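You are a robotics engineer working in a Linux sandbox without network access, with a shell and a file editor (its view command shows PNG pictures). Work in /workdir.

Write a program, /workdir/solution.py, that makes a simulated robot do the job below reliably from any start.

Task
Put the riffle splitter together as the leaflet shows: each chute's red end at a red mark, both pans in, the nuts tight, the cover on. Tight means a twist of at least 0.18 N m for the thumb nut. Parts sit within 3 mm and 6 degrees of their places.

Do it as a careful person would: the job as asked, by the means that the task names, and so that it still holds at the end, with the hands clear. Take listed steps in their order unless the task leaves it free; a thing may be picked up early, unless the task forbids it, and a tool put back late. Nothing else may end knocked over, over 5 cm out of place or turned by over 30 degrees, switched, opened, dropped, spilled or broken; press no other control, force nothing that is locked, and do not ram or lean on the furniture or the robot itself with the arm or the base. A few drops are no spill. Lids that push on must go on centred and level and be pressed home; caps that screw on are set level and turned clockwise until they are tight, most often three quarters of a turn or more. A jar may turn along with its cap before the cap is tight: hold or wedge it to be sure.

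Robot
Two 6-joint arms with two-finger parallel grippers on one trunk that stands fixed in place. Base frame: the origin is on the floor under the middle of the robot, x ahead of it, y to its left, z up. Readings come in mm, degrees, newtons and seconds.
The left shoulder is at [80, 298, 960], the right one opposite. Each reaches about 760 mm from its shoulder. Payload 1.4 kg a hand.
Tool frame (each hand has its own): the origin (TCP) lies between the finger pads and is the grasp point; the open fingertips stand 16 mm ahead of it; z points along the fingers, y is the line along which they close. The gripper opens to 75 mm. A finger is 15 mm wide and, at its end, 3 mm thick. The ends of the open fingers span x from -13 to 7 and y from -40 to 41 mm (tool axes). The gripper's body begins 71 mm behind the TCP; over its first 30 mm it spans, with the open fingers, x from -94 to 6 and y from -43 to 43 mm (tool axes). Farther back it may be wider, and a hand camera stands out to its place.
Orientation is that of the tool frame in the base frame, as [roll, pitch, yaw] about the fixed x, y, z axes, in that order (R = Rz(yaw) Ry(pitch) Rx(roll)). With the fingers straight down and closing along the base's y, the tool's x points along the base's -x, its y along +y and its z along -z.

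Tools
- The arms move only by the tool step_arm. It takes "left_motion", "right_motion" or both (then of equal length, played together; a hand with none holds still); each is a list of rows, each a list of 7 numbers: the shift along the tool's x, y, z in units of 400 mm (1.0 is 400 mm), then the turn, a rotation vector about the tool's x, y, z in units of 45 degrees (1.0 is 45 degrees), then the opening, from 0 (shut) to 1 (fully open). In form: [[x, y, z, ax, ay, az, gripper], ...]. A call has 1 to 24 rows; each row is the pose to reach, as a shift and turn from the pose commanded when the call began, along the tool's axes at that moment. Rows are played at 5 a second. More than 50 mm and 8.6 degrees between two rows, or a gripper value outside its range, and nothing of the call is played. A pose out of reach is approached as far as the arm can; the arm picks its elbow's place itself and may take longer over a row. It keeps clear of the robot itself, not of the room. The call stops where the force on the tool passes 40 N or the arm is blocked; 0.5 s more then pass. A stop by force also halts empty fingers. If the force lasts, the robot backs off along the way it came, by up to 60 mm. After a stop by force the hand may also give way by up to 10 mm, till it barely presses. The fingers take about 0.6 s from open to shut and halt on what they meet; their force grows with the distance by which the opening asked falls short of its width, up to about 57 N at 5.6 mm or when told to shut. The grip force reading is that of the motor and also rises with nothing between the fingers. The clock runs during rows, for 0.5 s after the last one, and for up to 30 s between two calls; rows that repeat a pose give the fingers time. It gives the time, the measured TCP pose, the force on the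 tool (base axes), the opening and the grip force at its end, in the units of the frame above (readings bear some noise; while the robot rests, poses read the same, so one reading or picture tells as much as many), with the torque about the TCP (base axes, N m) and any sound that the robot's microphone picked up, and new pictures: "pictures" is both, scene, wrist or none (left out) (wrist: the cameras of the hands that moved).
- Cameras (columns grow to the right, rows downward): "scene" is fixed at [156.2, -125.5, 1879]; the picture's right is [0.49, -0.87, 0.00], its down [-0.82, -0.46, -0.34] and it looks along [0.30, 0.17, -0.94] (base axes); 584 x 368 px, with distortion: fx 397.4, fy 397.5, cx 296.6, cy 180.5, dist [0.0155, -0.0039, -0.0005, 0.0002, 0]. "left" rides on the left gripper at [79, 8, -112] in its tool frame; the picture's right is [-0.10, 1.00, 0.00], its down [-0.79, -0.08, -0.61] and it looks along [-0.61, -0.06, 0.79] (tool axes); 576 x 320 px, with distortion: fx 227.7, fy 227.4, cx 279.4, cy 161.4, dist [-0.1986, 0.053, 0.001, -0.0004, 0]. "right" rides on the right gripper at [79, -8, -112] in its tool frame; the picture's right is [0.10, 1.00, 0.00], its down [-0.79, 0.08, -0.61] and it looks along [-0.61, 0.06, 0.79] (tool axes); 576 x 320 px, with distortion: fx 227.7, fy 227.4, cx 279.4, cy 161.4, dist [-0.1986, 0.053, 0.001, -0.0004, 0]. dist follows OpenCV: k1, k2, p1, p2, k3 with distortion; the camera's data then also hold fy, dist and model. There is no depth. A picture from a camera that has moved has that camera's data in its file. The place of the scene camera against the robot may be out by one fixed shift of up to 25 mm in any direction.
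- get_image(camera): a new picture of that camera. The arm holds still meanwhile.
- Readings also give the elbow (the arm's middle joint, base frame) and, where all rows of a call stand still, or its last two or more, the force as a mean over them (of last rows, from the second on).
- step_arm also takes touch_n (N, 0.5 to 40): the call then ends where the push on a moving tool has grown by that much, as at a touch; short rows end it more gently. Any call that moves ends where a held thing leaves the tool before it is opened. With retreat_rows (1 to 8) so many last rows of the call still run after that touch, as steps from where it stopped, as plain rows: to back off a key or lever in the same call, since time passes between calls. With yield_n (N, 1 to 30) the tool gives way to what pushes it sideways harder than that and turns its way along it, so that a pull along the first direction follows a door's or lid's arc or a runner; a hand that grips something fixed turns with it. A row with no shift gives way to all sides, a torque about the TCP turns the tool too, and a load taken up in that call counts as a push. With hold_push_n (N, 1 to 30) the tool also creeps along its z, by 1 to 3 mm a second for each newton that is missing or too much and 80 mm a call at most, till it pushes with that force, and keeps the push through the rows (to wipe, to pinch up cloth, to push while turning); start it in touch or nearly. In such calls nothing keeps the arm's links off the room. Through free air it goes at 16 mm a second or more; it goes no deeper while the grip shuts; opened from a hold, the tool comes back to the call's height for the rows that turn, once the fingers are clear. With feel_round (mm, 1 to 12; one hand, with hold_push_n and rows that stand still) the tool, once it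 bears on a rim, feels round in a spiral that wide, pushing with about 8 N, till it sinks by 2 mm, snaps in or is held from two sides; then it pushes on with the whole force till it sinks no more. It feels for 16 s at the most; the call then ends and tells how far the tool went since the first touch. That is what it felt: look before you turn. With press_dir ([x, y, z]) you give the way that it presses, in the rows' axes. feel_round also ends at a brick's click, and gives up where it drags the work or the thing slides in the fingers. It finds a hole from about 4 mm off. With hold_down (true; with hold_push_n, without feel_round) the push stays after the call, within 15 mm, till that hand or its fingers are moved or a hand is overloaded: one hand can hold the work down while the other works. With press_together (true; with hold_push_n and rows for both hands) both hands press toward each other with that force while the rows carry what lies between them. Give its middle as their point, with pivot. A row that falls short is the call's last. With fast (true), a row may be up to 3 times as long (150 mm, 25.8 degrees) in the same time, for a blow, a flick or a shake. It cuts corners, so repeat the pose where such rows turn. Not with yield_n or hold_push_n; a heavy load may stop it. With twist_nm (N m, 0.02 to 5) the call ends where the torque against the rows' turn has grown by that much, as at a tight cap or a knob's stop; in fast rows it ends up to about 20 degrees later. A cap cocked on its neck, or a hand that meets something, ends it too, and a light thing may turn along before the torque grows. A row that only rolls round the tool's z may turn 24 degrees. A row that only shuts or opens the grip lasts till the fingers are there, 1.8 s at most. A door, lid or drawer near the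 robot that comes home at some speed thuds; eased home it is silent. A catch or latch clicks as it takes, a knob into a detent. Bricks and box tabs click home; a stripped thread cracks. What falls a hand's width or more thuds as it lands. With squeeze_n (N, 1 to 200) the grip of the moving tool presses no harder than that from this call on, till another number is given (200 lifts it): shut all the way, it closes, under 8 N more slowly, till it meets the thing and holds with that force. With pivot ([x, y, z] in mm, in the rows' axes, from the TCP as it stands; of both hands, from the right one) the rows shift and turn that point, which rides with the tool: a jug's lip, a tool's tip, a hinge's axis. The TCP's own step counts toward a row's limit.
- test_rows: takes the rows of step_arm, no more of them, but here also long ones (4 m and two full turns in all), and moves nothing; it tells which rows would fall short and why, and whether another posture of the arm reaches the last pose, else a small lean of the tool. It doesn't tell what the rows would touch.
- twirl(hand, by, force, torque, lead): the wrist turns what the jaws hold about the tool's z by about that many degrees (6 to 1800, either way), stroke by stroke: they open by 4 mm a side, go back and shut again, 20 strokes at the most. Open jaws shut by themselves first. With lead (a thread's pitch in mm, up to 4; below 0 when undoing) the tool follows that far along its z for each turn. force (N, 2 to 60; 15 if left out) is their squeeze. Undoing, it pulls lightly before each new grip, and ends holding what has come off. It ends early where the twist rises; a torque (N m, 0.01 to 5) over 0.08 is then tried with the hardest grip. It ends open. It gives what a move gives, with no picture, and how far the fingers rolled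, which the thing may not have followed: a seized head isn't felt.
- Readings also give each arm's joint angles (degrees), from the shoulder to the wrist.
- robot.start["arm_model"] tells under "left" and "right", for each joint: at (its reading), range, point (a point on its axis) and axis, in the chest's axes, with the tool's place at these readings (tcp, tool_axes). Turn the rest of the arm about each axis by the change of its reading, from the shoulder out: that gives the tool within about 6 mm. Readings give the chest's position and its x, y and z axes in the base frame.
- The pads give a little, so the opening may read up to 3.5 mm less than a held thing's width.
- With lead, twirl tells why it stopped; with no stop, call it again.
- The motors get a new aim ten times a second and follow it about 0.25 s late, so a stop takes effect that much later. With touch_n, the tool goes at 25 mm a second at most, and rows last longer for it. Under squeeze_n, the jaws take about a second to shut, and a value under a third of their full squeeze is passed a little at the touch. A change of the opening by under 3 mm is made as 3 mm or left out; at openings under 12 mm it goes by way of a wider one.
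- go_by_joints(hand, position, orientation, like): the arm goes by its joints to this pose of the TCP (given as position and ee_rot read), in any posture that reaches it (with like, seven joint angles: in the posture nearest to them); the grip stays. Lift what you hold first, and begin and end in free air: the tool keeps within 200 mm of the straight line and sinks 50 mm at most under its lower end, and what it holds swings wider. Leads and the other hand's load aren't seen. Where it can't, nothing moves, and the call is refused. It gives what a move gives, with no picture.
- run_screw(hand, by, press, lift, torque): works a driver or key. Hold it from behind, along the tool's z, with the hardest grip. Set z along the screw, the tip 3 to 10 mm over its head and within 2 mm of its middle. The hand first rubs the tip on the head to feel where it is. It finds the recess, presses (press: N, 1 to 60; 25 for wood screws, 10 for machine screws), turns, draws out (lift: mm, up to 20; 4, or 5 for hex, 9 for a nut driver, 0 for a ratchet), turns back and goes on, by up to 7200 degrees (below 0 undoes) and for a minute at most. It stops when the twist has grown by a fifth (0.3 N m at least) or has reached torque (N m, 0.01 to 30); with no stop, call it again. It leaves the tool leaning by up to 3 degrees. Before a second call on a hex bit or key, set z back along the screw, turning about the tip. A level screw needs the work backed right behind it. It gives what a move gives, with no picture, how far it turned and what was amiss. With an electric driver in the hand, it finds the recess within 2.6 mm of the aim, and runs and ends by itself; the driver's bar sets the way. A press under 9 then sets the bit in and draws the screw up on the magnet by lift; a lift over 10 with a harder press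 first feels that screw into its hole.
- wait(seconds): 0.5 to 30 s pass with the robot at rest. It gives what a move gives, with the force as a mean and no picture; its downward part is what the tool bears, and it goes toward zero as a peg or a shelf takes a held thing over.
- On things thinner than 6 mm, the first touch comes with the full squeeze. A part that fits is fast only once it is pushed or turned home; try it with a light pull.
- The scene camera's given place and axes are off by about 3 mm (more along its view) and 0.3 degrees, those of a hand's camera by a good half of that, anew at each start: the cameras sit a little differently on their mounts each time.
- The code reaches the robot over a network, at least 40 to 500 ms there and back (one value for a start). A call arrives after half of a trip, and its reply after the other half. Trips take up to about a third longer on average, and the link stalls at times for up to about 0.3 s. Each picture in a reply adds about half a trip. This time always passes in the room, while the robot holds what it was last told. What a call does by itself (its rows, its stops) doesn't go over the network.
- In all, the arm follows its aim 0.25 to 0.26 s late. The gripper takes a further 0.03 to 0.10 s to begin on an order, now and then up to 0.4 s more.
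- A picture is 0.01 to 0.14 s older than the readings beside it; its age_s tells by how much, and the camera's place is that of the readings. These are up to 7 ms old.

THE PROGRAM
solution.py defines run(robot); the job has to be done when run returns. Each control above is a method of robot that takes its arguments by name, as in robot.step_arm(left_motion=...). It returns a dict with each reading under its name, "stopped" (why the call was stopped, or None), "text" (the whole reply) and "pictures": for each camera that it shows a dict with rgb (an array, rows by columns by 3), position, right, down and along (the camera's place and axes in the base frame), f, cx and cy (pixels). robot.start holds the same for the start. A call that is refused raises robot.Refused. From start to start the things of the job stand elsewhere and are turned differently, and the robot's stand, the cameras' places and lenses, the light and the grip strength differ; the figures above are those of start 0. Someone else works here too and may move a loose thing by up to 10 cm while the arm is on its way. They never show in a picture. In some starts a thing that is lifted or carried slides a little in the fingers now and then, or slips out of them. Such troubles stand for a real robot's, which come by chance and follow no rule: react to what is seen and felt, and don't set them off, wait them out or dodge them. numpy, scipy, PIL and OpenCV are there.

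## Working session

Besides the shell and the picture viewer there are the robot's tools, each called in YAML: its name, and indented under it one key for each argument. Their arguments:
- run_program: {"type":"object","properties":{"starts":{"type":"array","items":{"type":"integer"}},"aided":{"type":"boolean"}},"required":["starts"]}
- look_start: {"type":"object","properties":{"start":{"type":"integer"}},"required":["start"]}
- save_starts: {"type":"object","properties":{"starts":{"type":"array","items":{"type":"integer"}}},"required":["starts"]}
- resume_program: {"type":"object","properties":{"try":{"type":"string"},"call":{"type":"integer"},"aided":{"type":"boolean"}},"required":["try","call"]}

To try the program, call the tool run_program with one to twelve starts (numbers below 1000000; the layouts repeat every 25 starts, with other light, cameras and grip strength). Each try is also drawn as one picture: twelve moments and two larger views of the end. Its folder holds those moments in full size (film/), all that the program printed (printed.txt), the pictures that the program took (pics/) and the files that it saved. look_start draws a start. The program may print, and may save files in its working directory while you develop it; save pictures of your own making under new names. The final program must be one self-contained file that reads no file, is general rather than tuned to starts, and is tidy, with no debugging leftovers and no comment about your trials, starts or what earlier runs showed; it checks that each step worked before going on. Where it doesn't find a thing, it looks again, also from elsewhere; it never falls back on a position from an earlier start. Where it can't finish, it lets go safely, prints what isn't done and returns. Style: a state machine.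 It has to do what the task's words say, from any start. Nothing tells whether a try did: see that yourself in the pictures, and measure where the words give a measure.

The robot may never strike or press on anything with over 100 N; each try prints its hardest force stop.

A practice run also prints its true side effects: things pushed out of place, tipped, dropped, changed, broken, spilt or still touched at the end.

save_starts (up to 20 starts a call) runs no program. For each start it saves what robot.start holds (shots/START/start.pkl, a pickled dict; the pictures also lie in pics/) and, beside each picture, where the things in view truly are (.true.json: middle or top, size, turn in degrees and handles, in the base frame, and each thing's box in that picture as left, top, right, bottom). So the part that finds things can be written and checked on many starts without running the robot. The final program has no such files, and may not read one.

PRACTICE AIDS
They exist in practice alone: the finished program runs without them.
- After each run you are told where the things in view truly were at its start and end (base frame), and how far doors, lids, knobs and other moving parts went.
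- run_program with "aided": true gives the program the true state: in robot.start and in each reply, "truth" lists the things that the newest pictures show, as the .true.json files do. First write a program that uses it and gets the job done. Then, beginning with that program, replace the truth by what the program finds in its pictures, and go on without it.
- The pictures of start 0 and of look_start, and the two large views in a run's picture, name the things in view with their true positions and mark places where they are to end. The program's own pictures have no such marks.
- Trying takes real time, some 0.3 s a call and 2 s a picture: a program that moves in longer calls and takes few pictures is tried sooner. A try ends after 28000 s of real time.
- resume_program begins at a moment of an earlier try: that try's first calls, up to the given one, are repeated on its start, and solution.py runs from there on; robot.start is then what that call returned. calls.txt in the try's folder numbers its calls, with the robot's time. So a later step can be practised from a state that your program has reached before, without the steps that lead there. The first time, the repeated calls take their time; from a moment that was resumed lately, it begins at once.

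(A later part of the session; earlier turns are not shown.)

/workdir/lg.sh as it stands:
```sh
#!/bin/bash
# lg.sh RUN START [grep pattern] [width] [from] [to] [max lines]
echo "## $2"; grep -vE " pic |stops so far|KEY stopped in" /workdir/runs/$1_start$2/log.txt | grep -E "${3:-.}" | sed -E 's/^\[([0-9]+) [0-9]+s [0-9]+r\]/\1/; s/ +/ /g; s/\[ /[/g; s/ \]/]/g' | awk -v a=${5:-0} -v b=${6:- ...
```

run_program:
  starts: [100,101,102,104,105,106,107,108,110,114,123,124]

```text
start 100: the program ran to its end; ended at 1653 s after 569 calls; force stops 0; side effects: none; picture: runs/021_start100/film.png
truly, at the start (base frame, mm): splitter frame middle [513.0, 34.0, 805.0], turned -92.0 degrees; chute middle [364.0, 160.0, 765.0], turned 175.0 degrees; chute middle [380.0, 222.0, 765.0], turned 85.0 degrees; chute middle [379.0, 289.0, 765.0], turned 72.0 degrees; chute middle [384.0, 345.0, 765.0], turned -109.0 degrees; chute middle [411.0, 417.0, 765.0], turned 94.0 degrees; chute middle [481.0, 234.0, 765.0], turned -176.0 degrees; chute middle [478.0, 283.0, 765.0], turned 90.0 degrees; chute middle [454.0, 326.0, 765.0], turned -119.0 degrees; chute middle [475.0, 378.0, 765.0], turned -83.0 degrees; chute middle [457.0, 470.0, 765.0], turned 115.0 degrees; catch pan middle [551.0, 309.0, 761.0], turned -91.0 degrees; catch pan middle [698.0, 376.0, 761.0], turned -119.0 degrees; hopper middle [422.0, -292.0, 763.0], turned 91.0 degrees; dust cover middle [564.0, -236.0, 756.0], turned -91.0 degrees; thumb nut middle [672.0, -215.0, 748.0], turned 116.0 degrees
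truly, at the end (base frame, mm): splitter frame middle [512.0, 34.0, 805.0], turned -93.0 degrees; chute middle [513.0, 43.0, 827.0], turned -92.0 degrees; chute middle [515.0, 97.0, 827.0], turned 87.0 degrees; chute middle [509.0, -47.0, 827.0], turned 87.0 degrees; chute middle [516.0, 115.0, 827.0], turned -92.0 degrees; chute middle [512.0, 25.0, 827.0], turned 87.0 degrees; chute middle [511.0, 7.0, 827.0], turned -92.0 degrees; chute middle [510.0, -11.0, 827.0], turned 88.0 degrees; chute middle [514.0, 79.0, 827.0], turned -93.0 degrees; chute middle [509.0, -29.0, 827.0], turned -93.0 degrees; chute middle [514.0, 61.0, 827.0], turned 87.0 degrees; catch pan middle [574.0, 30.0, 769.0], turned -92.0 degrees; catch pan middle [452.0, 38.0, 769.0], turned -93.0 degrees; hopper middle [513.0, 34.0, 876.0], turned 87.0 degrees; dust cover middle [512.0, 35.0, 908.0], turned -93.0 degrees; thumb nut middle [507.0, -94.0, 865.0], turned 96.0 degrees
The splitter is assembled.

start 101: the program ran to its end; ended at 3006 s after 943 calls; force stops 0; side effects: none; picture: runs/021_start101/film.png
truly, at the start (base frame, mm): splitter frame middle [500.0, -49.0, 805.0], turned 102.0 degrees; chute middle [387.0, 136.0, 765.0], turned -88.0 degrees; chute middle [381.0, 182.0, 765.0], turned 69.0 degrees; chute middle [397.0, 235.0, 765.0], turned 89.0 degrees; chute middle [371.0, 282.0, 765.0], turned -103.0 degrees; chute middle [407.0, 358.0, 765.0], turned -84.0 degrees; chute middle [520.0, 139.0, 765.0], turned -83.0 degrees; chute middle [601.0, 137.0, 765.0], turned 91.0 degrees; chute middle [472.0, 245.0, 765.0], turned -87.0 degrees; chute middle [482.0, 286.0, 765.0], turned -85.0 degrees; chute middle [512.0, 355.0, 765.0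], turned 178.0 degrees; catch pan middle [580.0, 260.0, 761.0], turned -80.0 degrees; catch pan middle [689.0, 309.0, 761.0], turned 84.0 degrees; hopper middle [392.0, -404.0, 763.0], turned -90.0 degrees; dust cover middle [519.0, -450.0, 756.0], turned -82.0 degrees; thumb nut middle [573.0, -268.0, 748.0], turned -137.0 degrees
truly, at the end (base frame, mm): splitter frame middle [500.0, -49.0, 805.0], turned 101.0 degrees; chute middle [490.0, -5.0, 827.0], turned -79.0 degrees; chute middle [488.0, 13.0, 827.0], turned 102.0 degrees; chute middle [501.0, -57.0, 827.0], turned 102.0 degrees; chute middle [506.0, -75.0, 828.0], turned 101.0 degrees; chute middle [498.0, -40.0, 827.0], turned -78.0 degrees; chute middle [509.0, -93.0, 827.0], turned 101.0 degrees; chute middle [512.0, -111.0, 827.0], turned -78.0 degrees; chute middle [484.0, 30.0, 827.0], turned -79.0 degrees; chute middle [516.0, -128.0, 827.0], turned 102.0 degrees; chute middle [495.0, -22.0, 827.0], turned 101.0 degrees; catch pan middle [560.0, -38.0, 769.0], turned -79.0 degrees; catch pan middle [439.0, -62.0, 769.0], turned 102.0 degrees; hopper middle [499.0, -50.0, 876.0], turned -79.0 degrees; dust cover middle [499.0, -52.0, 916.0], turned -78.0 degrees; thumb nut middle [474.0, 77.0, 865.0], turned -157.0 degrees
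truly, parts that move: brown sample box lid flap turns from 90 (shut) to 0 (open) degrees: 0 at the start, 0 to 0 on the way, 0 at the end; brown sample box left lid wing turns from 90 (shut) to 0 (open) degrees: 0 at the start, 0 to 0 on the way, 0 at the end; brown sample box lid turns from 90 (shut) to 0 (open) degrees: 0 at the start, 0 to 0 on the way, 0 at the end; brown sample box right lid wing turns from 90 (shut) to 0 (open) degrees: 0 at the start, 0 to 0 on the way, 0 at the end; brown sample box left back ear turns from 90 (shut) to 0 (open) degrees: 0 at the start, 0 to 0 on the way, 0 at the end
The splitter is assembled.

start 102: the program ran to its end; ended at 1880 s after 686 calls; force stops 0; side effects: none; picture: runs/021_start102/film.png
truly, at the start (base frame, mm): splitter frame middle [494.0, -77.0, 805.0], turned -81.0 degrees; chute middle [400.0, 132.0, 765.0], turned -88.0 degrees; chute middle [386.0, 167.0, 765.0], turned 93.0 degrees; chute middle [384.0, 257.0, 765.0], turned 49.0 degrees; chute middle [347.0, 341.0, 765.0], turned -130.0 degrees; chute middle [422.0, 417.0, 765.0], turned 127.0 degrees; chute middle [470.0, 135.0, 765.0], turned -101.0 degrees; chute middle [405.0, 207.0, 765.0], turned 80.0 degrees; chute middle [456.0, 288.0, 765.0], turned -68.0 degrees; chute middle [416.0, 345.0, 765.0], turned -75.0 degrees; chute middle [493.0, 366.0, 765.0], turned 4.0 degrees; catch pan middle [559.0, 249.0, 761.0], turned -90.0 degrees; catch pan middle [701.0, 272.0, 761.0], turned 106.0 degrees; hopper middle [403.0, -433.0, 763.0], turned -96.0 degrees; dust cover middle [554.0, -412.0, 756.0], turned -89.0 degrees; thumb nut middle [657.0, -338.0, 748.0], turned -28.0 degrees
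truly, at the end (base frame, mm): splitter frame middle [494.0, -77.0, 805.0], turned -81.0 degrees; chute middle [492.0, -68.0, 827.0], turned -81.0 degrees; chute middle [496.0, -85.0, 827.0], turned 99.0 degrees; chute middle [484.0, -15.0, 827.0], turned 99.0 degrees; chute middle [481.0, 3.0, 827.0], turned -81.0 degrees; chute middle [501.0, -121.0, 827.0], turned 99.0 degrees; chute middle [504.0, -139.0, 827.0], turned -81.0 degrees; chute middle [489.0, -50.0, 827.0], turned 99.0 degrees; chute middle [498.0, -103.0, 827.0], turned -81.0 degrees; chute middle [487.0, -32.0, 827.0], turned -81.0 degrees; chute middle [506.0, -157.0, 827.0], turned 99.0 degrees; catch pan middle [555.0, -68.0, 769.0], turned -82.0 degrees; catch pan middle [433.0, -87.0, 769.0], turned 99.0 degrees; hopper middle [494.0, -78.0, 876.0], turned -81.0 degrees; dust cover middle [494.0, -77.0, 908.0], turned -81.0 degrees; thumb nut middle [473.0, 50.0, 865.0], turned -56.0 degrees
The splitter is assembled.

start 104: the program ran to its end; ended at 5108 s after 1585 calls; force stops 1, the hardest at 40 N; side effects: none; picture: runs/021_start104/film.png
truly, at the start (base frame, mm): splitter frame middle [561.0, -16.0, 805.0], turned -92.0 degrees; chute middle [414.0, 136.0, 765.0], turned -163.0 degrees; chute middle [435.0, 227.0, 765.0], turned 80.0 degrees; chute middle [449.0, 319.0, 765.0], turned 80.0 degrees; chute middle [392.0, 296.0, 765.0], turned -168.0 degrees; chute middle [419.0, 471.0, 765.0], turned -164.0 degrees; chute middle [514.0, 176.0, 765.0], turned 22.0 degrees; chute middle [534.0, 246.0, 765.0], turned 87.0 degrees; chute middle [528.0, 281.0, 765.0], turned -90.0 degrees; chute middle [527.0, 344.0, 765.0], turned -86.0 degrees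; chute middle [536.0, 415.0, 765.0], turned 149.0 degrees; catch pan middle [621.0, 285.0, 761.0], turned -80.0 degrees; catch pan middle [732.0, 314.0, 761.0], turned -97.0 degrees; hopper middle [470.0, -356.0, 763.0], turned -85.0 degrees; dust cover middle [593.0, -320.0, 756.0], turned -90.0 degrees; thumb nut middle [673.0, -209.0, 748.0], turned 166.0 degrees
truly, at the end (base frame, mm): splitter frame middle [562.0, -16.0, 805.0], turned -92.0 degrees; chute middle [557.0, -97.0, 828.0], turned -92.0 degrees; chute middle [563.0, 28.0, 827.0], turned -92.0 degrees; chute middle [562.0, -7.0, 827.0], turned -92.0 degrees; chute middle [559.0, -79.0, 827.0], turned -92.0 degrees; chute middle [560.0, -61.0, 827.0], turned 88.0 degrees; chute middle [560.0, -43.0, 827.0], turned -92.0 degrees; chute middle [565.0, 65.0, 827.0], turned -93.0 degrees; chute middle [563.0, 11.0, 827.0], turned 87.0 degrees; chute middle [439.0, -3.0, 751.0], turned 178.0 degrees; chute middle [564.0, 47.0, 827.0], turned 87.0 degrees; catch pan middle [624.0, -18.0, 769.0], turned -92.0 degrees; catch pan middle [501.0, -15.0, 769.0], turned -92.0 degrees; hopper middle [576.0, -479.0, 763.0], turned 171.0 degrees; dust cover middle [593.0, -320.0, 756.0], turned -90.0 degrees; thumb nut middle [673.0, -209.0, 748.0], turned 166.0 degrees
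Not done: the chute 6 is not in place; the hopper is not in place; the left nut is not in place; the right nut is not in place; the cover is not in place. Last trouble: no way to fill the seat of the chute 6.

start 105: the program ran to its end; ended at 4798 s after 1618 calls; force stops 0; side effects: none; picture: runs/021_start105/film.png
truly, at the start (base frame, mm): splitter frame middle [524.0, 16.0, 805.0], turned -91.0 degrees; chute middle [388.0, 205.0, 765.0], turned -166.0 degrees; chute middle [339.0, 257.0, 765.0], turned 168.0 degrees; chute middle [378.0, 325.0, 765.0], turned 179.0 degrees; chute middle [378.0, 419.0, 765.0], turned -83.0 degrees; chute middle [424.0, 463.0, 765.0], turned 87.0 degrees; chute middle [468.0, 200.0, 765.0], turned 60.0 degrees; chute middle [450.0, 260.0, 765.0], turned -7.0 degrees; chute middle [417.0, 330.0, 765.0], turned 11.0 degrees; chute middle [472.0, 371.0, 765.0], turned -98.0 degrees; chute middle [531.0, 455.0, 765.0], turned -81.0 degrees; catch pan middle [584.0, 301.0, 761.0], turned -90.0 degrees; catch pan middle [668.0, 350.0, 761.0], turned -92.0 degrees; hopper middle [409.0, -334.0, 763.0], turned -89.0 degrees; dust cover middle [540.0, -257.0, 756.0], turned -88.0 degrees; thumb nut middle [641.0, -255.0, 748.0], turned -99.0 degrees
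truly, at the end (base frame, mm): splitter frame middle [524.0, 16.0, 805.0], turned -91.0 degrees; chute middle [523.0, -47.0, 827.0], turned -91.0 degrees; chute middle [394.0, -80.0, 765.0], turned 170.0 degrees; chute middle [394.0, 325.0, 747.0], turned -80.0 degrees; chute middle [523.0, -11.0, 827.0], turned -91.0 degrees; chute middle [424.0, 463.0, 765.0], turned 87.0 degrees; chute middle [468.0, 200.0, 765.0], turned 60.0 degrees; chute middle [385.0, 204.0, 765.0], turned 169.0 degrees; chute middle [383.0, 31.0, 765.0], turned 170.0 degrees; chute middle [599.0, 199.0, 765.0], turned -110.0 degrees; chute middle [528.0, 242.0, 765.0], turned -173.0 degrees; catch pan middle [586.0, 13.0, 769.0], turned -92.0 degrees; catch pan middle [463.0, 19.0, 769.0], turned -91.0 degrees; hopper middle [409.0, -334.0, 763.0], turned -89.0 degrees; dust cover middle [540.0, -257.0, 756.0], turned -88.0 degrees; thumb nut middle [641.0, -255.0, 748.0], turned -99.0 degrees
Not done: the chute 1 is not in place; the chute 3 is not in place; the chute 5 is not in place; the chute 2 is not in place; the chute 4 is not in place; the chute 6 is not in place; the chute 8 is not in place; the chute 10 is not in place; the hopper is not in place; the left nut is not in place; the right nut is not in place; the cover is not in place. Last trouble: the chute does not go into its slot.

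start 106: the program ran to its end; ended at 2030 s after 749 calls; force stops 0; side effects: none; picture: runs/021_start106/film.png
truly, at the start (base frame, mm): splitter frame middle [502.0, -76.0, 805.0], turned 92.0 degrees; chute middle [430.0, 138.0, 765.0], turned -85.0 degrees; chute middle [378.0, 170.0, 765.0], turned 88.0 degrees; chute middle [393.0, 213.0, 765.0], turned 65.0 degrees; chute middle [410.0, 268.0, 765.0], turned -65.0 degrees; chute middle [445.0, 386.0, 765.0], turned 109.0 degrees; chute middle [532.0, 108.0, 765.0], turned -88.0 degrees; chute middle [482.0, 195.0, 765.0], turned -79.0 degrees; chute middle [478.0, 231.0, 765.0], turned -90.0 degrees; chute middle [484.0, 298.0, 765.0], turned 101.0 degrees; chute middle [514.0, 382.0, 765.0], turned -72.0 degrees; catch pan middle [564.0, 229.0, 761.0], turned -88.0 degrees; catch pan middle [691.0, 249.0, 761.0], turned -53.0 degrees; hopper middle [408.0, -401.0, 763.0], turned -93.0 degrees; dust cover middle [543.0, -403.0, 756.0], turned -97.0 degrees; thumb nut middle [682.0, -316.0, 748.0], turned -93.0 degrees
truly, at the end (base frame, mm): splitter frame middle [503.0, -76.0, 805.0], turned 92.0 degrees; chute middle [504.0, -121.0, 827.0], turned 92.0 degrees; chute middle [505.0, -158.0, 827.0], turned 92.0 degrees; chute middle [501.0, -14.0, 827.0], turned 92.0 degrees; chute middle [501.0, -32.0, 827.0], turned -88.0 degrees; chute middle [503.0, -85.0, 827.0], turned 92.0 degrees; chute middle [504.0, -139.0, 827.0], turned -88.0 degrees; chute middle [503.0, -67.0, 827.0], turned -88.0 degrees; chute middle [503.0, -103.0, 827.0], turned -88.0 degrees; chute middle [502.0, -50.0, 827.0], turned 92.0 degrees; chute middle [500.0, 4.0, 827.0], turned -88.0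 degrees; catch pan middle [564.0, -76.0, 769.0], turned -89.0 degrees; catch pan middle [439.0, -80.0, 769.0], turned -88.0 degrees; hopper middle [503.0, -77.0, 876.0], turned -88.0 degrees; dust cover middle [504.0, -76.0, 908.0], turned -88.0 degrees; thumb nut middle [506.0, -204.0, 865.0], turned -88.0 degrees
The splitter is assembled.

start 107: the program ran to its end; ended at 2440 s after 779 calls; force stops 0; side effects: none; picture: runs/021_start107/film.png
truly, at the start (base frame, mm): splitter frame middle [504.0, -85.0, 805.0], turned -89.0 degrees; chute middle [476.0, 92.0, 765.0], turned 74.0 degrees; chute middle [420.0, 151.0, 765.0], turned 164.0 degrees; chute middle [384.0, 247.0, 765.0], turned 108.0 degrees; chute middle [489.0, 309.0, 765.0], turned -51.0 degrees; chute middle [551.0, 397.0, 765.0], turned -143.0 degrees; chute middle [561.0, 115.0, 765.0], turned -77.0 degrees; chute middle [489.0, 142.0, 765.0], turned 69.0 degrees; chute middle [488.0, 222.0, 765.0], turned -83.0 degrees; chute middle [479.0, 258.0, 765.0], turned -98.0 degrees; chute middle [379.0, 323.0, 765.0], turned 75.0 degrees; catch pan middle [575.0, 258.0, 761.0], turned -95.0 degrees; catch pan middle [696.0, 253.0, 761.0], turned -79.0 degrees; hopper middle [407.0, -412.0, 763.0], turned -90.0 degrees; dust cover middle [544.0, -407.0, 756.0], turned -84.0 degrees; thumb nut middle [692.0, -325.0, 748.0], turned 119.0 degrees
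truly, at the end (base frame, mm): splitter frame middle [504.0, -85.0, 805.0], turned -89.0 degrees; chute middle [504.0, -94.0, 827.0], turned 91.0 degrees; chute middle [505.0, -76.0, 827.0], turned -89.0 degrees; chute middle [505.0, -130.0, 827.0], turned 92.0 degrees; chute middle [503.0, -4.0, 827.0], turned -89.0 degrees; chute middle [505.0, -113.0, 827.0], turned -88.0 degrees; chute middle [506.0, -166.0, 827.0], turned 91.0 degrees; chute middle [504.0, -59.0, 827.0], turned 91.0 degrees; chute middle [506.0, -148.0, 827.0], turned -88.0 degrees; chute middle [503.0, -40.0, 827.0], turned -89.0 degrees; chute middle [503.0, -22.0, 827.0], turned 91.0 degrees; catch pan middle [566.0, -85.0, 769.0], turned -88.0 degrees; catch pan middle [443.0, -87.0, 769.0], turned -90.0 degrees; hopper middle [505.0, -86.0, 876.0], turned -89.0 degrees; dust cover middle [504.0, -85.0, 908.0], turned -89.0 degrees; thumb nut middle [507.0, -213.0, 865.0], turned 95.0 degrees
The splitter is assembled.

start 108: the program ran to its end; ended at 2348 s after 892 calls; force stops 1, the hardest at 40 N; side effects: none; picture: runs/021_start108/film.png
truly, at the start (base frame, mm): splitter frame middle [508.0, -20.0, 805.0], turned -90.0 degrees; chute middle [405.0, 190.0, 765.0], turned 94.0 degrees; chute middle [395.0, 230.0, 765.0], turned 94.0 degrees; chute middle [335.0, 258.0, 765.0], turned -179.0 degrees; chute middle [398.0, 301.0, 765.0], turned -73.0 degrees; chute middle [367.0, 353.0, 765.0], turned -83.0 degrees; chute middle [537.0, 176.0, 765.0], turned -112.0 degrees; chute middle [490.0, 235.0, 765.0], turned 61.0 degrees; chute middle [491.0, 283.0, 765.0], turned -92.0 degrees; chute middle [465.0, 362.0, 765.0], turned -80.0 degrees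; chute middle [476.0, 423.0, 765.0], turned -51.0 degrees; catch pan middle [570.0, 322.0, 761.0], turned -92.0 degrees; catch pan middle [661.0, 335.0, 761.0], turned -98.0 degrees; hopper middle [386.0, -421.0, 763.0], turned 87.0 degrees; dust cover middle [526.0, -334.0, 756.0], turned -100.0 degrees; thumb nut middle [595.0, -200.0, 748.0], turned -14.0 degrees
truly, at the end (base frame, mm): splitter frame middle [506.0, -19.0, 805.0], turned -91.0 degrees; chute middle [506.0, -28.0, 827.0], turned 89.0 degrees; chute middle [507.0, 44.0, 827.0], turned 88.0 degrees; chute middle [507.0, 63.0, 827.0], turned -92.0 degrees; chute middle [505.0, -82.0, 827.0], turned -91.0 degrees; chute middle [506.0, -9.0, 827.0], turned -91.0 degrees; chute middle [503.0, -99.0, 827.0], turned 88.0 degrees; chute middle [506.0, 9.0, 827.0], turned 89.0 degrees; chute middle [505.0, -63.0, 827.0], turned 89.0 degrees; chute middle [506.0, 26.0, 827.0], turned -91.0 degrees; chute middle [505.0, -46.0, 827.0], turned -91.0 degrees; catch pan middle [445.0, -19.0, 769.0], turned -91.0 degrees; catch pan middle [567.0, -19.0, 769.0], turned -90.0 degrees; hopper middle [506.0, -20.0, 876.0], turned 89.0 degrees; dust cover middle [507.0, -19.0, 908.0], turned -91.0 degrees; thumb nut middle [508.0, 109.0, 865.0], turned -52.0 degrees
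The splitter is assembled.

start 110: the program ran to its end; ended at 1711 s after 570 calls; force stops 0; side effects: none; picture: runs/021_start110/film.png
truly, at the start (base frame, mm): splitter frame middle [489.0, -77.0, 805.0], turned -85.0 degrees; chute middle [383.0, 128.0, 765.0], turned 41.0 degrees; chute middle [393.0, 183.0, 765.0], turned 90.0 degrees; chute middle [371.0, 224.0, 765.0], turned 114.0 degrees; chute middle [420.0, 295.0, 765.0], turned -21.0 degrees; chute middle [365.0, 360.0, 765.0], turned 60.0 degrees; chute middle [592.0, 117.0, 765.0], turned 124.0 degrees; chute middle [500.0, 174.0, 765.0], turned 16.0 degrees; chute middle [487.0, 230.0, 765.0], turned -98.0 degrees; chute middle [480.0, 277.0, 765.0], turned 51.0 degrees; chute middle [574.0, 366.0, 765.0], turned 101.0 degrees; catch pan middle [577.0, 248.0, 761.0], turned -92.0 degrees; catch pan middle [714.0, 242.0, 761.0], turned -88.0 degrees; hopper middle [408.0, -395.0, 763.0], turned -95.0 degrees; dust cover middle [543.0, -405.0, 756.0], turned -95.0 degrees; thumb nut middle [724.0, -324.0, 748.0], turned -86.0 degrees
truly, at the end (base frame, mm): splitter frame middle [489.0, -77.0, 805.0], turned -85.0 degrees; chute middle [495.0, -140.0, 827.0], turned -85.0 degrees; chute middle [491.0, -104.0, 827.0], turned -85.0 degrees; chute middle [488.0, -68.0, 827.0], turned -85.0 degrees; chute middle [482.0, 4.0, 827.0], turned -85.0 degrees; chute middle [493.0, -122.0, 827.0], turned 95.0 degrees; chute middle [497.0, -158.0, 827.0], turned 95.0 degrees; chute middle [490.0, -86.0, 827.0], turned 94.0 degrees; chute middle [485.0, -33.0, 827.0], turned -85.0 degrees; chute middle [484.0, -14.0, 827.0], turned 95.0 degrees; chute middle [487.0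, -50.0, 827.0], turned 95.0 degrees; catch pan middle [550.0, -73.0, 769.0], turned -85.0 degrees; catch pan middle [427.0, -83.0, 769.0], turned -86.0 degrees; hopper middle [490.0, -78.0, 876.0], turned -85.0 degrees; dust cover middle [543.0, -405.0, 756.0], turned -95.0 degrees; thumb nut middle [478.0, 50.0, 865.0], turned 3.0 degrees
Not done: the right nut is not in place; the cover is not in place. Last trouble: no way to fill the seat of the right nut.

start 114: the program ran to its end; ended at 2857 s after 1047 calls; force stops 0; side effects: none; picture: runs/021_start114/film.png
truly, at the start (base frame, mm): splitter frame middle [505.0, 12.0, 805.0], turned -94.0 degrees; chute middle [393.0, 193.0, 765.0], turned -110.0 degrees; chute middle [399.0, 238.0, 765.0], turned 90.0 degrees; chute middle [390.0, 291.0, 765.0], turned 71.0 degrees; chute middle [405.0, 390.0, 765.0], turned 81.0 degrees; chute middle [438.0, 439.0, 765.0], turned -104.0 degrees; chute middle [489.0, 226.0, 765.0], turned -167.0 degrees; chute middle [580.0, 206.0, 765.0], turned 75.0 degrees; chute middle [492.0, 334.0, 765.0], turned -83.0 degrees; chute middle [467.0, 288.0, 765.0], turned -62.0 degrees; chute middle [372.0, 489.0, 765.0], turned 91.0 degrees; catch pan middle [568.0, 340.0, 761.0], turned -90.0 degrees; catch pan middle [675.0, 401.0, 761.0], turned -110.0 degrees; hopper middle [367.0, -343.0, 763.0], turned 103.0 degrees; dust cover middle [567.0, -275.0, 756.0], turned -107.0 degrees; thumb nut middle [707.0, -237.0, 748.0], turned 98.0 degrees
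truly, at the end (base frame, mm): splitter frame middle [505.0, 12.0, 805.0], turned -94.0 degrees; chute middle [511.0, 92.0, 827.0], turned -95.0 degrees; chute middle [505.0, 3.0, 827.0], turned 86.0 degrees; chute middle [507.0, 38.0, 827.0], turned 85.0 degrees; chute middle [501.0, -33.0, 827.0], turned 85.0 degrees; chute middle [509.0, 57.0, 827.0], turned -95.0 degrees; chute middle [499.0, -69.0, 827.0], turned 85.0 degrees; chute middle [500.0, -51.0, 827.0], turned -94.0 degrees; chute middle [503.0, -15.0, 827.0], turned -95.0 degrees; chute middle [506.0, 21.0, 827.0], turned -94.0 degrees; chute middle [511.0, 75.0, 827.0], turned 85.0 degrees; catch pan middle [567.0, 6.0, 769.0], turned -95.0 degrees; catch pan middle [445.0, 18.0, 769.0], turned -94.0 degrees; hopper middle [505.0, 12.0, 876.0], turned 85.0 degrees; dust cover middle [506.0, 12.0, 908.0], turned -94.0 degrees; thumb nut middle [515.0, 139.0, 865.0], turned 57.0 degrees
The splitter is assembled.

start 123: the program ran to its end; ended at 2199 s after 713 calls; force stops 1, the hardest at 40 N; side effects: none; picture: runs/021_start123/film.png
truly, at the start (base frame, mm): splitter frame middle [505.0, -81.0, 805.0], turned -85.0 degrees; chute middle [426.0, 102.0, 765.0], turned -82.0 degrees; chute middle [407.0, 207.0, 765.0], turned 86.0 degrees; chute middle [350.0, 123.0, 765.0], turned 40.0 degrees; chute middle [384.0, 282.0, 765.0], turned -119.0 degrees; chute middle [431.0, 380.0, 765.0], turned 14.0 degrees; chute middle [505.0, 117.0, 765.0], turned -178.0 degrees; chute middle [560.0, 101.0, 765.0], turned 113.0 degrees; chute middle [481.0, 242.0, 765.0], turned -80.0 degrees; chute middle [470.0, 293.0, 765.0], turned -101.0 degrees; chute middle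 [472.0, 360.0, 765.0], turned 180.0 degrees; catch pan middle [570.0, 279.0, 761.0], turned -85.0 degrees; catch pan middle [700.0, 275.0, 761.0], turned -91.0 degrees; hopper middle [386.0, -390.0, 763.0], turned -90.0 degrees; dust cover middle [534.0, -360.0, 756.0], turned -80.0 degrees; thumb nut middle [725.0, -310.0, 748.0], turned 13.0 degrees
truly, at the end (base frame, mm): splitter frame middle [504.0, -81.0, 805.0], turned -85.0 degrees; chute middle [504.0, -72.0, 827.0], turned -85.0 degrees; chute middle [506.0, -90.0, 827.0], turned 95.0 degrees; chute middle [500.0, -36.0, 827.0], turned -85.0 degrees; chute middle [498.0, 0.0, 827.0], turned -85.0 degrees; chute middle [500.0, -18.0, 827.0], turned 95.0 degrees; chute middle [511.0, -161.0, 827.0], turned 95.0 degrees; chute middle [503.0, -54.0, 827.0], turned 95.0 degrees; chute middle [509.0, -144.0, 827.0], turned -85.0 degrees; chute middle [507.0, -108.0, 827.0], turned -85.0 degrees; chute middle [508.0, -126.0, 827.0], turned 95.0 degrees; catch pan middle [567.0, -77.0, 769.0], turned -85.0 degrees; catch pan middle [444.0, -88.0, 769.0], turned -85.0 degrees; hopper middle [504.0, -82.0, 876.0], turned -85.0 degrees; dust cover middle [504.0, -81.0, 908.0], turned -85.0 degrees; thumb nut middle [515.0, -209.0, 865.0], turned 22.0 degrees
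The splitter is assembled.

start 124: the program ran to its end; ended at 2736 s after 1003 calls; force stops 0; side effects: none; picture: runs/021_start124/film.png
truly, at the start (base frame, mm): splitter frame middle [532.0, -14.0, 805.0], turned -101.0 degrees; chute middle [457.0, 169.0, 765.0], turned -85.0 degrees; chute middle [467.0, 232.0, 765.0], turned 122.0 degrees; chute middle [380.0, 333.0, 765.0], turned 166.0 degrees; chute middle [437.0, 301.0, 765.0], turned -86.0 degrees; chute middle [482.0, 386.0, 765.0], turned -31.0 degrees; chute middle [559.0, 176.0, 765.0], turned -74.0 degrees; chute middle [535.0, 222.0, 765.0], turned -66.0 degrees; chute middle [539.0, 266.0, 765.0], turned -83.0 degrees; chute middle [545.0, 319.0, 765.0], turned -49.0 degrees; chute middle [549.0, 445.0, 765.0], turned -135.0 degrees; catch pan middle [628.0, 300.0, 761.0], turned -87.0 degrees; catch pan middle [740.0, 306.0, 761.0], turned -83.0 degrees; hopper middle [443.0, -336.0, 763.0], turned -90.0 degrees; dust cover middle [566.0, -321.0, 756.0], turned 86.0 degrees; thumb nut middle [703.0, -368.0, 748.0], turned 56.0 degrees
truly, at the end (base frame, mm): splitter frame middle [531.0, -13.0, 805.0], turned -102.0 degrees; chute middle [547.0, 66.0, 827.0], turned -103.0 degrees; chute middle [536.0, 14.0, 827.0], turned 78.0 degrees; chute middle [544.0, 49.0, 827.0], turned 78.0 degrees; chute middle [525.0, -39.0, 827.0], turned -102.0 degrees; chute middle [540.0, 31.0, 827.0], turned -102.0 degrees; chute middle [521.0, -56.0, 827.0], turned 78.0 degrees; chute middle [528.0, -21.0, 827.0], turned 78.0 degrees; chute middle [517.0, -75.0, 827.0], turned -102.0 degrees; chute middle [533.0, -4.0, 827.0], turned -102.0 degrees; chute middle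 [514.0, -92.0, 827.0], turned 78.0 degrees; catch pan middle [589.0, -109.0, 777.0], turned -105.0 degrees; catch pan middle [471.0, -1.0, 769.0], turned -102.0 degrees; hopper middle [531.0, -13.0, 876.0], turned -102.0 degrees; dust cover middle [531.0, -12.0, 908.0], turned -101.0 degrees; thumb nut middle [504.0, -138.0, 865.0], turned 59.0 degrees
The splitter is assembled.
```

```bash
cd /workdir; for s in 100 101 102 104 105 106 107 108 110 114 123 124; do echo "## $s: $(grep -E 'TROUBLE|STOPPED|CRASH' runs/021_start$s/log.txt | sed -E 's/^\[([0-9]+) [^]]*\]/\1/; s/TROUBLE //; s/the //g' | cut -c1-52 | head -14 | tr '\n' ';')"; done
```

```text
## 100: 236 hopper is not where it was;
## 101: 29 pan is not where it was;209 STOPPED stopped in row 8 (right hand): held thin;209 right arm stopped: stopped in row 8 (right hand);
## 102: 157 chute is not where it was;
## 104: 52 STOPPED stopped in row 1 (left hand): force on to;52 left arm stopped: stopped in row 1 (left hand): f;145 pan does not go into its bay;241 left arm stopped: out of reach;265 fingers missed chute;276 fingers missed chute;331 chute does not go into its slot;377 chute does not go into its slot;425 chute does not go into its slot;435 chute is not where it was;516 chute does not go into its slot;565 chute does not go into its slot;626 chute does not go into its slot;698 chute does not go into its slot;
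## 105: 32 left arm stopped: out of reach;35 left arm stopped: out of reach;46 left arm stopped: out of reach;56 pan is not where it was;67 left arm stopped: out of reach;69 no free way for left arm;123 pan does not go into its bay;263 chute does not go into its slot;323 chute does not go into its slot;377 chute does not go into its slot;446 chute does not go into its slot;510 chute does not go into its slot;551 chute does not go into its slot;629 chute does not go into its slot;
## 106: 212 chute does not go into its slot;719 fingers missed cover;721 cover is not where it was;
## 107: 449 STOPPED stopped in row 20 (left hand): held thin;449 left arm stopped: stopped in row 20 (left hand):;450 STOPPED stopped in row 1 (left hand): held thing;450 left arm stopped: stopped in row 1 (left hand): ;568 nut is not where it was;569 nut is not where it was;
## 108: 86 pan does not go into its bay;118 pan is not where it was;119 pan is not where it was;159 STOPPED stopped in row 1 (left hand): force on t;159 left arm stopped: stopped in row 1 (left hand): ;293 STOPPED stopped in row 6 (left hand): held thing;293 left arm stopped: stopped in row 6 (left hand): ;664 fingers missed nut;871 right arm stopped: out of reach;875 right arm stopped: out of reach;
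## 110: 24 out of left arm's reach;223 chute does not go into its slot;352 STOPPED stopped in row 6 (left hand): held thing;352 left arm stopped: stopped in row 6 (left hand): ;536 fingers missed nut;544 fingers missed nut;546 nut is not where it was;
## 114: 64 pan is not where it was;611 STOPPED stopped in row 16 (right hand): held thi;611 right arm stopped: stopped in row 16 (right hand;721 right arm stopped: out of reach;742 right arm stopped: out of reach;752 fingers missed nut;761 fingers missed nut;770 fingers missed nut;780 fingers missed nut;783 right arm stopped: out of reach;790 fingers missed nut;816 right arm stopped: out of reach;936 STOPPED stopped in row 22 (right hand): held thi;936 right arm stopped: stopped in row 22 (right hand;
## 123: 607 STOPPED stopped in row 5 (right hand): force on ;607 right arm stopped: stopped in row 5 (right hand);627 STOPPED stopped in row 18 (right hand): held thi;627 right arm stopped: stopped in row 18 (right hand;640 STOPPED stopped in row 18 (right hand): held thi;640 right arm stopped: stopped in row 18 (right hand;670 STOPPED stopped in row 16 (right hand): held thi;670 right arm stopped: stopped in row 16 (right hand;
## 124: 864 right arm stopped: out of reach;869 right arm stopped: out of reach;884 right arm stopped: out of reach;886 right arm stopped: out of reach;923 right arm stopped: out of reach;934 right arm stopped: out of reach;948 right arm stopped: out of reach;951 right arm stopped: out of reach;960 right arm stopped: out of reach;963 right arm stopped: out of reach;
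```

```bash
cd /workdir; ./lg.sh 021 101 "cover|corner|rub|held|refit" 110 880 9999 30; ./lg.sh 021 124 "MOVE pan|pan|rest|front|push|refit" 120 0 9999 40
```

```text
## 101
921 MOVE cover [507. -473. -0.] right to cover cost 0.4 lean 28 along 0.0
927 held [-0.4 0.2 0.8 0.3 -0.1 0.1] 98 0.95
928 held [-0.7 0.2 0.9 0.2 -0.1 0.2] 51 0.96
929 held [-0.7 0.2 0.9 0.2 -0.1 0.] 55 0.95
936 corner [-0.3 2. -8.1 1.2 -0.2 0.3] 161.44
937 rub (3.5, 6) 0.9 [0.2 1.7 -10.1] [0.1 1.7 -8.8]
938 rub (3.5, 6) -0.0 [0.1 1.7 -8.8] [-0.5 1.8 -9.9]
939 refit cover 44 0.16 38 0.58
939 held [-2.5 0.3 -5.8 0.3 6.4 0.6] 38 0.58
939 cover [2.3 2.9 -2. 1.1 -5.7 -0.6]
941 seat cover [1. -1.2 -0.2 -0.7 0.6 -0.1] 37 0.43
941 seat cover [1. -1.2 -0.2 -0.7 0.6 -0.1] 37 0.43
## 124
10 try pan [519. 179. 0.] 81 0.48 0.59 [0.77]
14 try pan [444. 483. 0.] 98 0.31 0.57 [0.88]
14 try pan [448. 480. 0.] 98 0.31 0.6 [0.88]
15 try pan [629. 315. 0.] 94 0.83 0.4 [1.14]
15 try pan [691. 315. 0.] 62 0.79 0.4 [0.9]
15 try pan [747. 324. 0.] 95 0.65 0.4 [1.14]
15 found pan [631. 315. 0.] 4 0
15 found pan [745. 324. -0.] 8 0
16 MOVE pan [630. 315. 0.] left to near pan cost 0.9 lean 30 along 0.0
28 front [5.6 -1.9 -8. 0.1 -3.3 0.4]
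34 front [5. -2.7 -8. -1. -2.8 0.3]
40 front [0.6 -0.7 -1.7 -0.5 0.6 -0.5]
47 rest [3.3 -0.5 -3.3 -0.1 -2.7 0.]
53 rest [2.5 -0.6 -3.2 -0.2 -2.1 -0.2]
59 rest [2.8 -0.7 -2.8 -0.3 -2.1 -0.2]
65 rest [2.7 -0.7 -2.7 -0.4 -2.1 -0.2]
67 seat near pan [-3.5 3.4 3.8 0.1 2.9 -0.5] 135 0.81
67 seat near pan [-3.5 3.4 3.8 0.1 2.9 -0.5] 135 0.81
67 push left 0.0 [-61.2 -82. 38.]
72 pushed 0 1.0 [0.3 0.1 0.7 0. -0.3 -0.5] 110 0.89
73 pushed -1.5 0.1 [0.1 -0.2 0.8 0. -0.2 -0.5] 108 0.87
74 pushed -3 -0.2 [0.2 -0.3 0.7 -0. -0.2 -0.4] 108 0.87
75 pushed -5 -0.3 [-0.3 -0.2 0.9 0.2 -0.1 -0.] 109 0.91
77 seat near pan [-1. -0.3 1. -0.1 -0. -0.6] 120 0.92
77 seat near pan [-1. -0.3 1. -0.1 -0. -0.6] 120 0.92
77 MOVE pan [479. 7. 8.] right to far pan cost 7.3 lean 30 along 78.0
92 refit pan 34 0.41 35 0.4
92 front [-4.6 -2.1 -9.4 -0.9 -2.7 -0.4]
98 front [-3.3 -1.6 -8.6 -0.3 1.4 -0.]
102 refit pan 43 0.47 43 0.51
102 front [-2.9 -2.2 -6.2 -0.5 1.7 -0.1]
104 front [-0.7 -0.6 -5.2 -0.2 0.9 0.2]
110 rest [-2.1 -2.2 -5.3 -0.8 -0.8 -0.3]
116 rest [-4.1 -3.6 -6.5 -1.1 1.2 -0.]
122 rest [-3.2 -3.6 -6.5 -1.2 2.5 -0.1]
128 rest [-3.3 -4.4 -6.5 -1.6 4.3 -0.1]
131 refit pan 58 0.16 64 0.33
132 refit pan 41 0.34 43 0.47
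132 seat far pan [3.3 -70.9 5.3 -6. -0.9 0.4] 41 0.34
132 seat far pan [3.3 -70.9 5.3 -6. -0.9 0.4] 41 0.34
```

```bash
cd /workdir; P="MOVE|TROUB|LOST|found|GONE|missing|take|held|KEY heard|seat"; ./lg.sh 021 101 "$P" 110 200 232 12; ./lg.sh 021 107 "$P" 110 440 470 14; ./lg.sh 021 108 "$P" 110 284 312 12;  ./lg.sh 021 110 "$P" 110 343 372 12; ./lg.sh 021 114 "$P" 110 600 640 12; ./lg.sh 021 123 "$P" 110 598 690 30; grep -h "STOPPED.*held" runs/021_start107/log.txt | cut -c1-200
```

```text
## 101
200 MOVE chute [386. -95. -0.] right to chute 10 cost 0.0 lean 10 along 0.0
207 take [-2. -0.4 -0.6 0.6 -0.4 -0.5] width 13.2 59 0.73
208 held [-3. 0.1 1. 0.1 0.8 -0.] 39 0.97
209 STOPPED stopped in row 8 (right hand): the held thing left the tool; the commanded pose is now the
209 TROUBLE the right arm stopped: stopped in row 8 (right hand): the held thing left the tool; the commanded 
210 LOST chute [402.79 -97.61 107.95]
219 found chute [588. 127. -0.] -180 0
219 GONE
220 found chute [613. 112. 0.] 179 0
220 GONE
## 107
449 STOPPED stopped in row 20 (left hand): the held thing left the tool; the commanded pose is now the
449 TROUBLE the left arm stopped: stopped in row 20 (left hand): the held thing left the tool; the commanded p
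450 STOPPED stopped in row 1 (left hand): the held thing left the tool; the commanded pose is now the 
450 TROUBLE the left arm stopped: stopped in row 1 (left hand): the held thing left the tool; the commanded po
452 seat left nut [-0. -0. -5.6 0.3 1.7 -0.] 36 0.83
452 seat left nut [-0. -0. -5.6 0.3 1.7 -0.] 36 0.83
## 108
287 seat chute 9 [-0.1 0. -1.1 -0. 0.1 -0.1] 32 0.75
287 seat chute 9 [-0.1 0. -1.1 -0. 0.1 -0.1] 32 0.75
287 MOVE chute [401. 199. 0.] left to chute 2 cost 0.3 lean 20 along 0.0
292 take [-1.5 -0.2 -0.6 -0.3 -0.9 0.] width 13.3 61 0.57
293 STOPPED stopped in row 6 (left hand): the held thing left the tool; the commanded pose is now the 
293 TROUBLE the left arm stopped: stopped in row 6 (left hand): the held thing left the tool; the commanded po
294 LOST chute [402.76 197.52 35.07]
295 found chute [401. 195. -0.] -178 0
295 missing []
295 MOVE chute [486. 245. -0.] left to chute 4 cost 0.6 lean 20 along 0.0
300 take [-0.2 -0.5 -0.8 0.1 0.4 0.] width 13.3 73 0.6
301 held [-0.6 -0. 1.3 0. 0.2 -0.] 35 0.57
## 110
347 seat chute 8 [0. -0. 0.6 0.1 0.1 -0.4] 34 0.85
347 seat chute 8 [0. -0. 0.6 0.1 0.1 -0.4] 34 0.85
347 MOVE chute [593. 123. -0.] left to [406. 104.] cost 5.7 lean 30 along 0.0
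351 take [2.1 0.6 -0.6 -0.3 0.7 -0.4] width 51.6 67 0.51
352 STOPPED stopped in row 6 (left hand): the held thing left the tool; the commanded pose is now the 
352 TROUBLE the left arm stopped: stopped in row 6 (left hand): the held thing left the tool; the commanded po
353 LOST chute [600.19 120.85 45.5]
354 found chute [594. 122. 0.] -145 0
354 missing []
354 MOVE chute [594. 122. 0.] left to [406. 104.] cost 5.7 lean 30 along 0.0
361 take [0.7 -0.3 0.3 -0.1 0.2 0.2] width 51.6 68 0.47
362 held [0. 0.5 0.4 0.8 0. -0.1] 49 0.65
## 114
611 STOPPED stopped in row 16 (right hand): the held thing left the tool; the commanded pose is now th
611 TROUBLE the right arm stopped: stopped in row 16 (right hand): the held thing left the tool; the commanded
613 seat right nut [-0.4 -0.4 -5.3 -0.2 -0. -0.] 32 0.88
613 seat right nut [-0.4 -0.4 -5.3 -0.2 -0. -0.] 32 0.88
## 123
607 TROUBLE the right arm stopped: stopped in row 5 (right hand): the force on the tool passed its limit at 40
609 seat right nut [-0.2 -0.7 -5.2 1. 0.8 0.] 30 0.97
609 seat right nut [-0.2 -0.7 -5.2 1. 0.8 0.] 30 0.97
627 STOPPED stopped in row 18 (right hand): the held thing left the tool; the commanded pose is now th
627 TROUBLE the right arm stopped: stopped in row 18 (right hand): the held thing left the tool; the commanded
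629 seat right nut [-0.2 -0.2 -5.5 1.2 0.8 0.] 34 0.91
629 seat right nut [-0.2 -0.2 -5.5 1.2 0.8 0.] 34 0.91
640 STOPPED stopped in row 18 (right hand): the held thing left the tool; the commanded pose is now th
640 TROUBLE the right arm stopped: stopped in row 18 (right hand): the held thing left the tool; the commanded
642 seat right nut [-0.2 -0. -5.5 1.3 0.7 -0.] 34 0.88
642 seat right nut [-0.2 -0. -5.5 1.3 0.7 -0.] 34 0.88
670 STOPPED stopped in row 16 (right hand): the held thing left the tool; the commanded pose is now th
670 TROUBLE the right arm stopped: stopped in row 16 (right hand): the held thing left the tool; the commanded
672 seat right nut [-0.2 0. -5.6 1.3 0.7 -0.] 34 0.94
672 seat right nut [-0.2 0. -5.6 1.3 0.7 -0.] 34 0.94
[449 1379s 2652r] STOPPED stopped in row 20 (left hand): the held thing left the tool; the commanded pose is now the
[450 1380s 2654r] STOPPED stopped in row 1 (left hand): the held thing left the tool; the commanded pose is now the 
```

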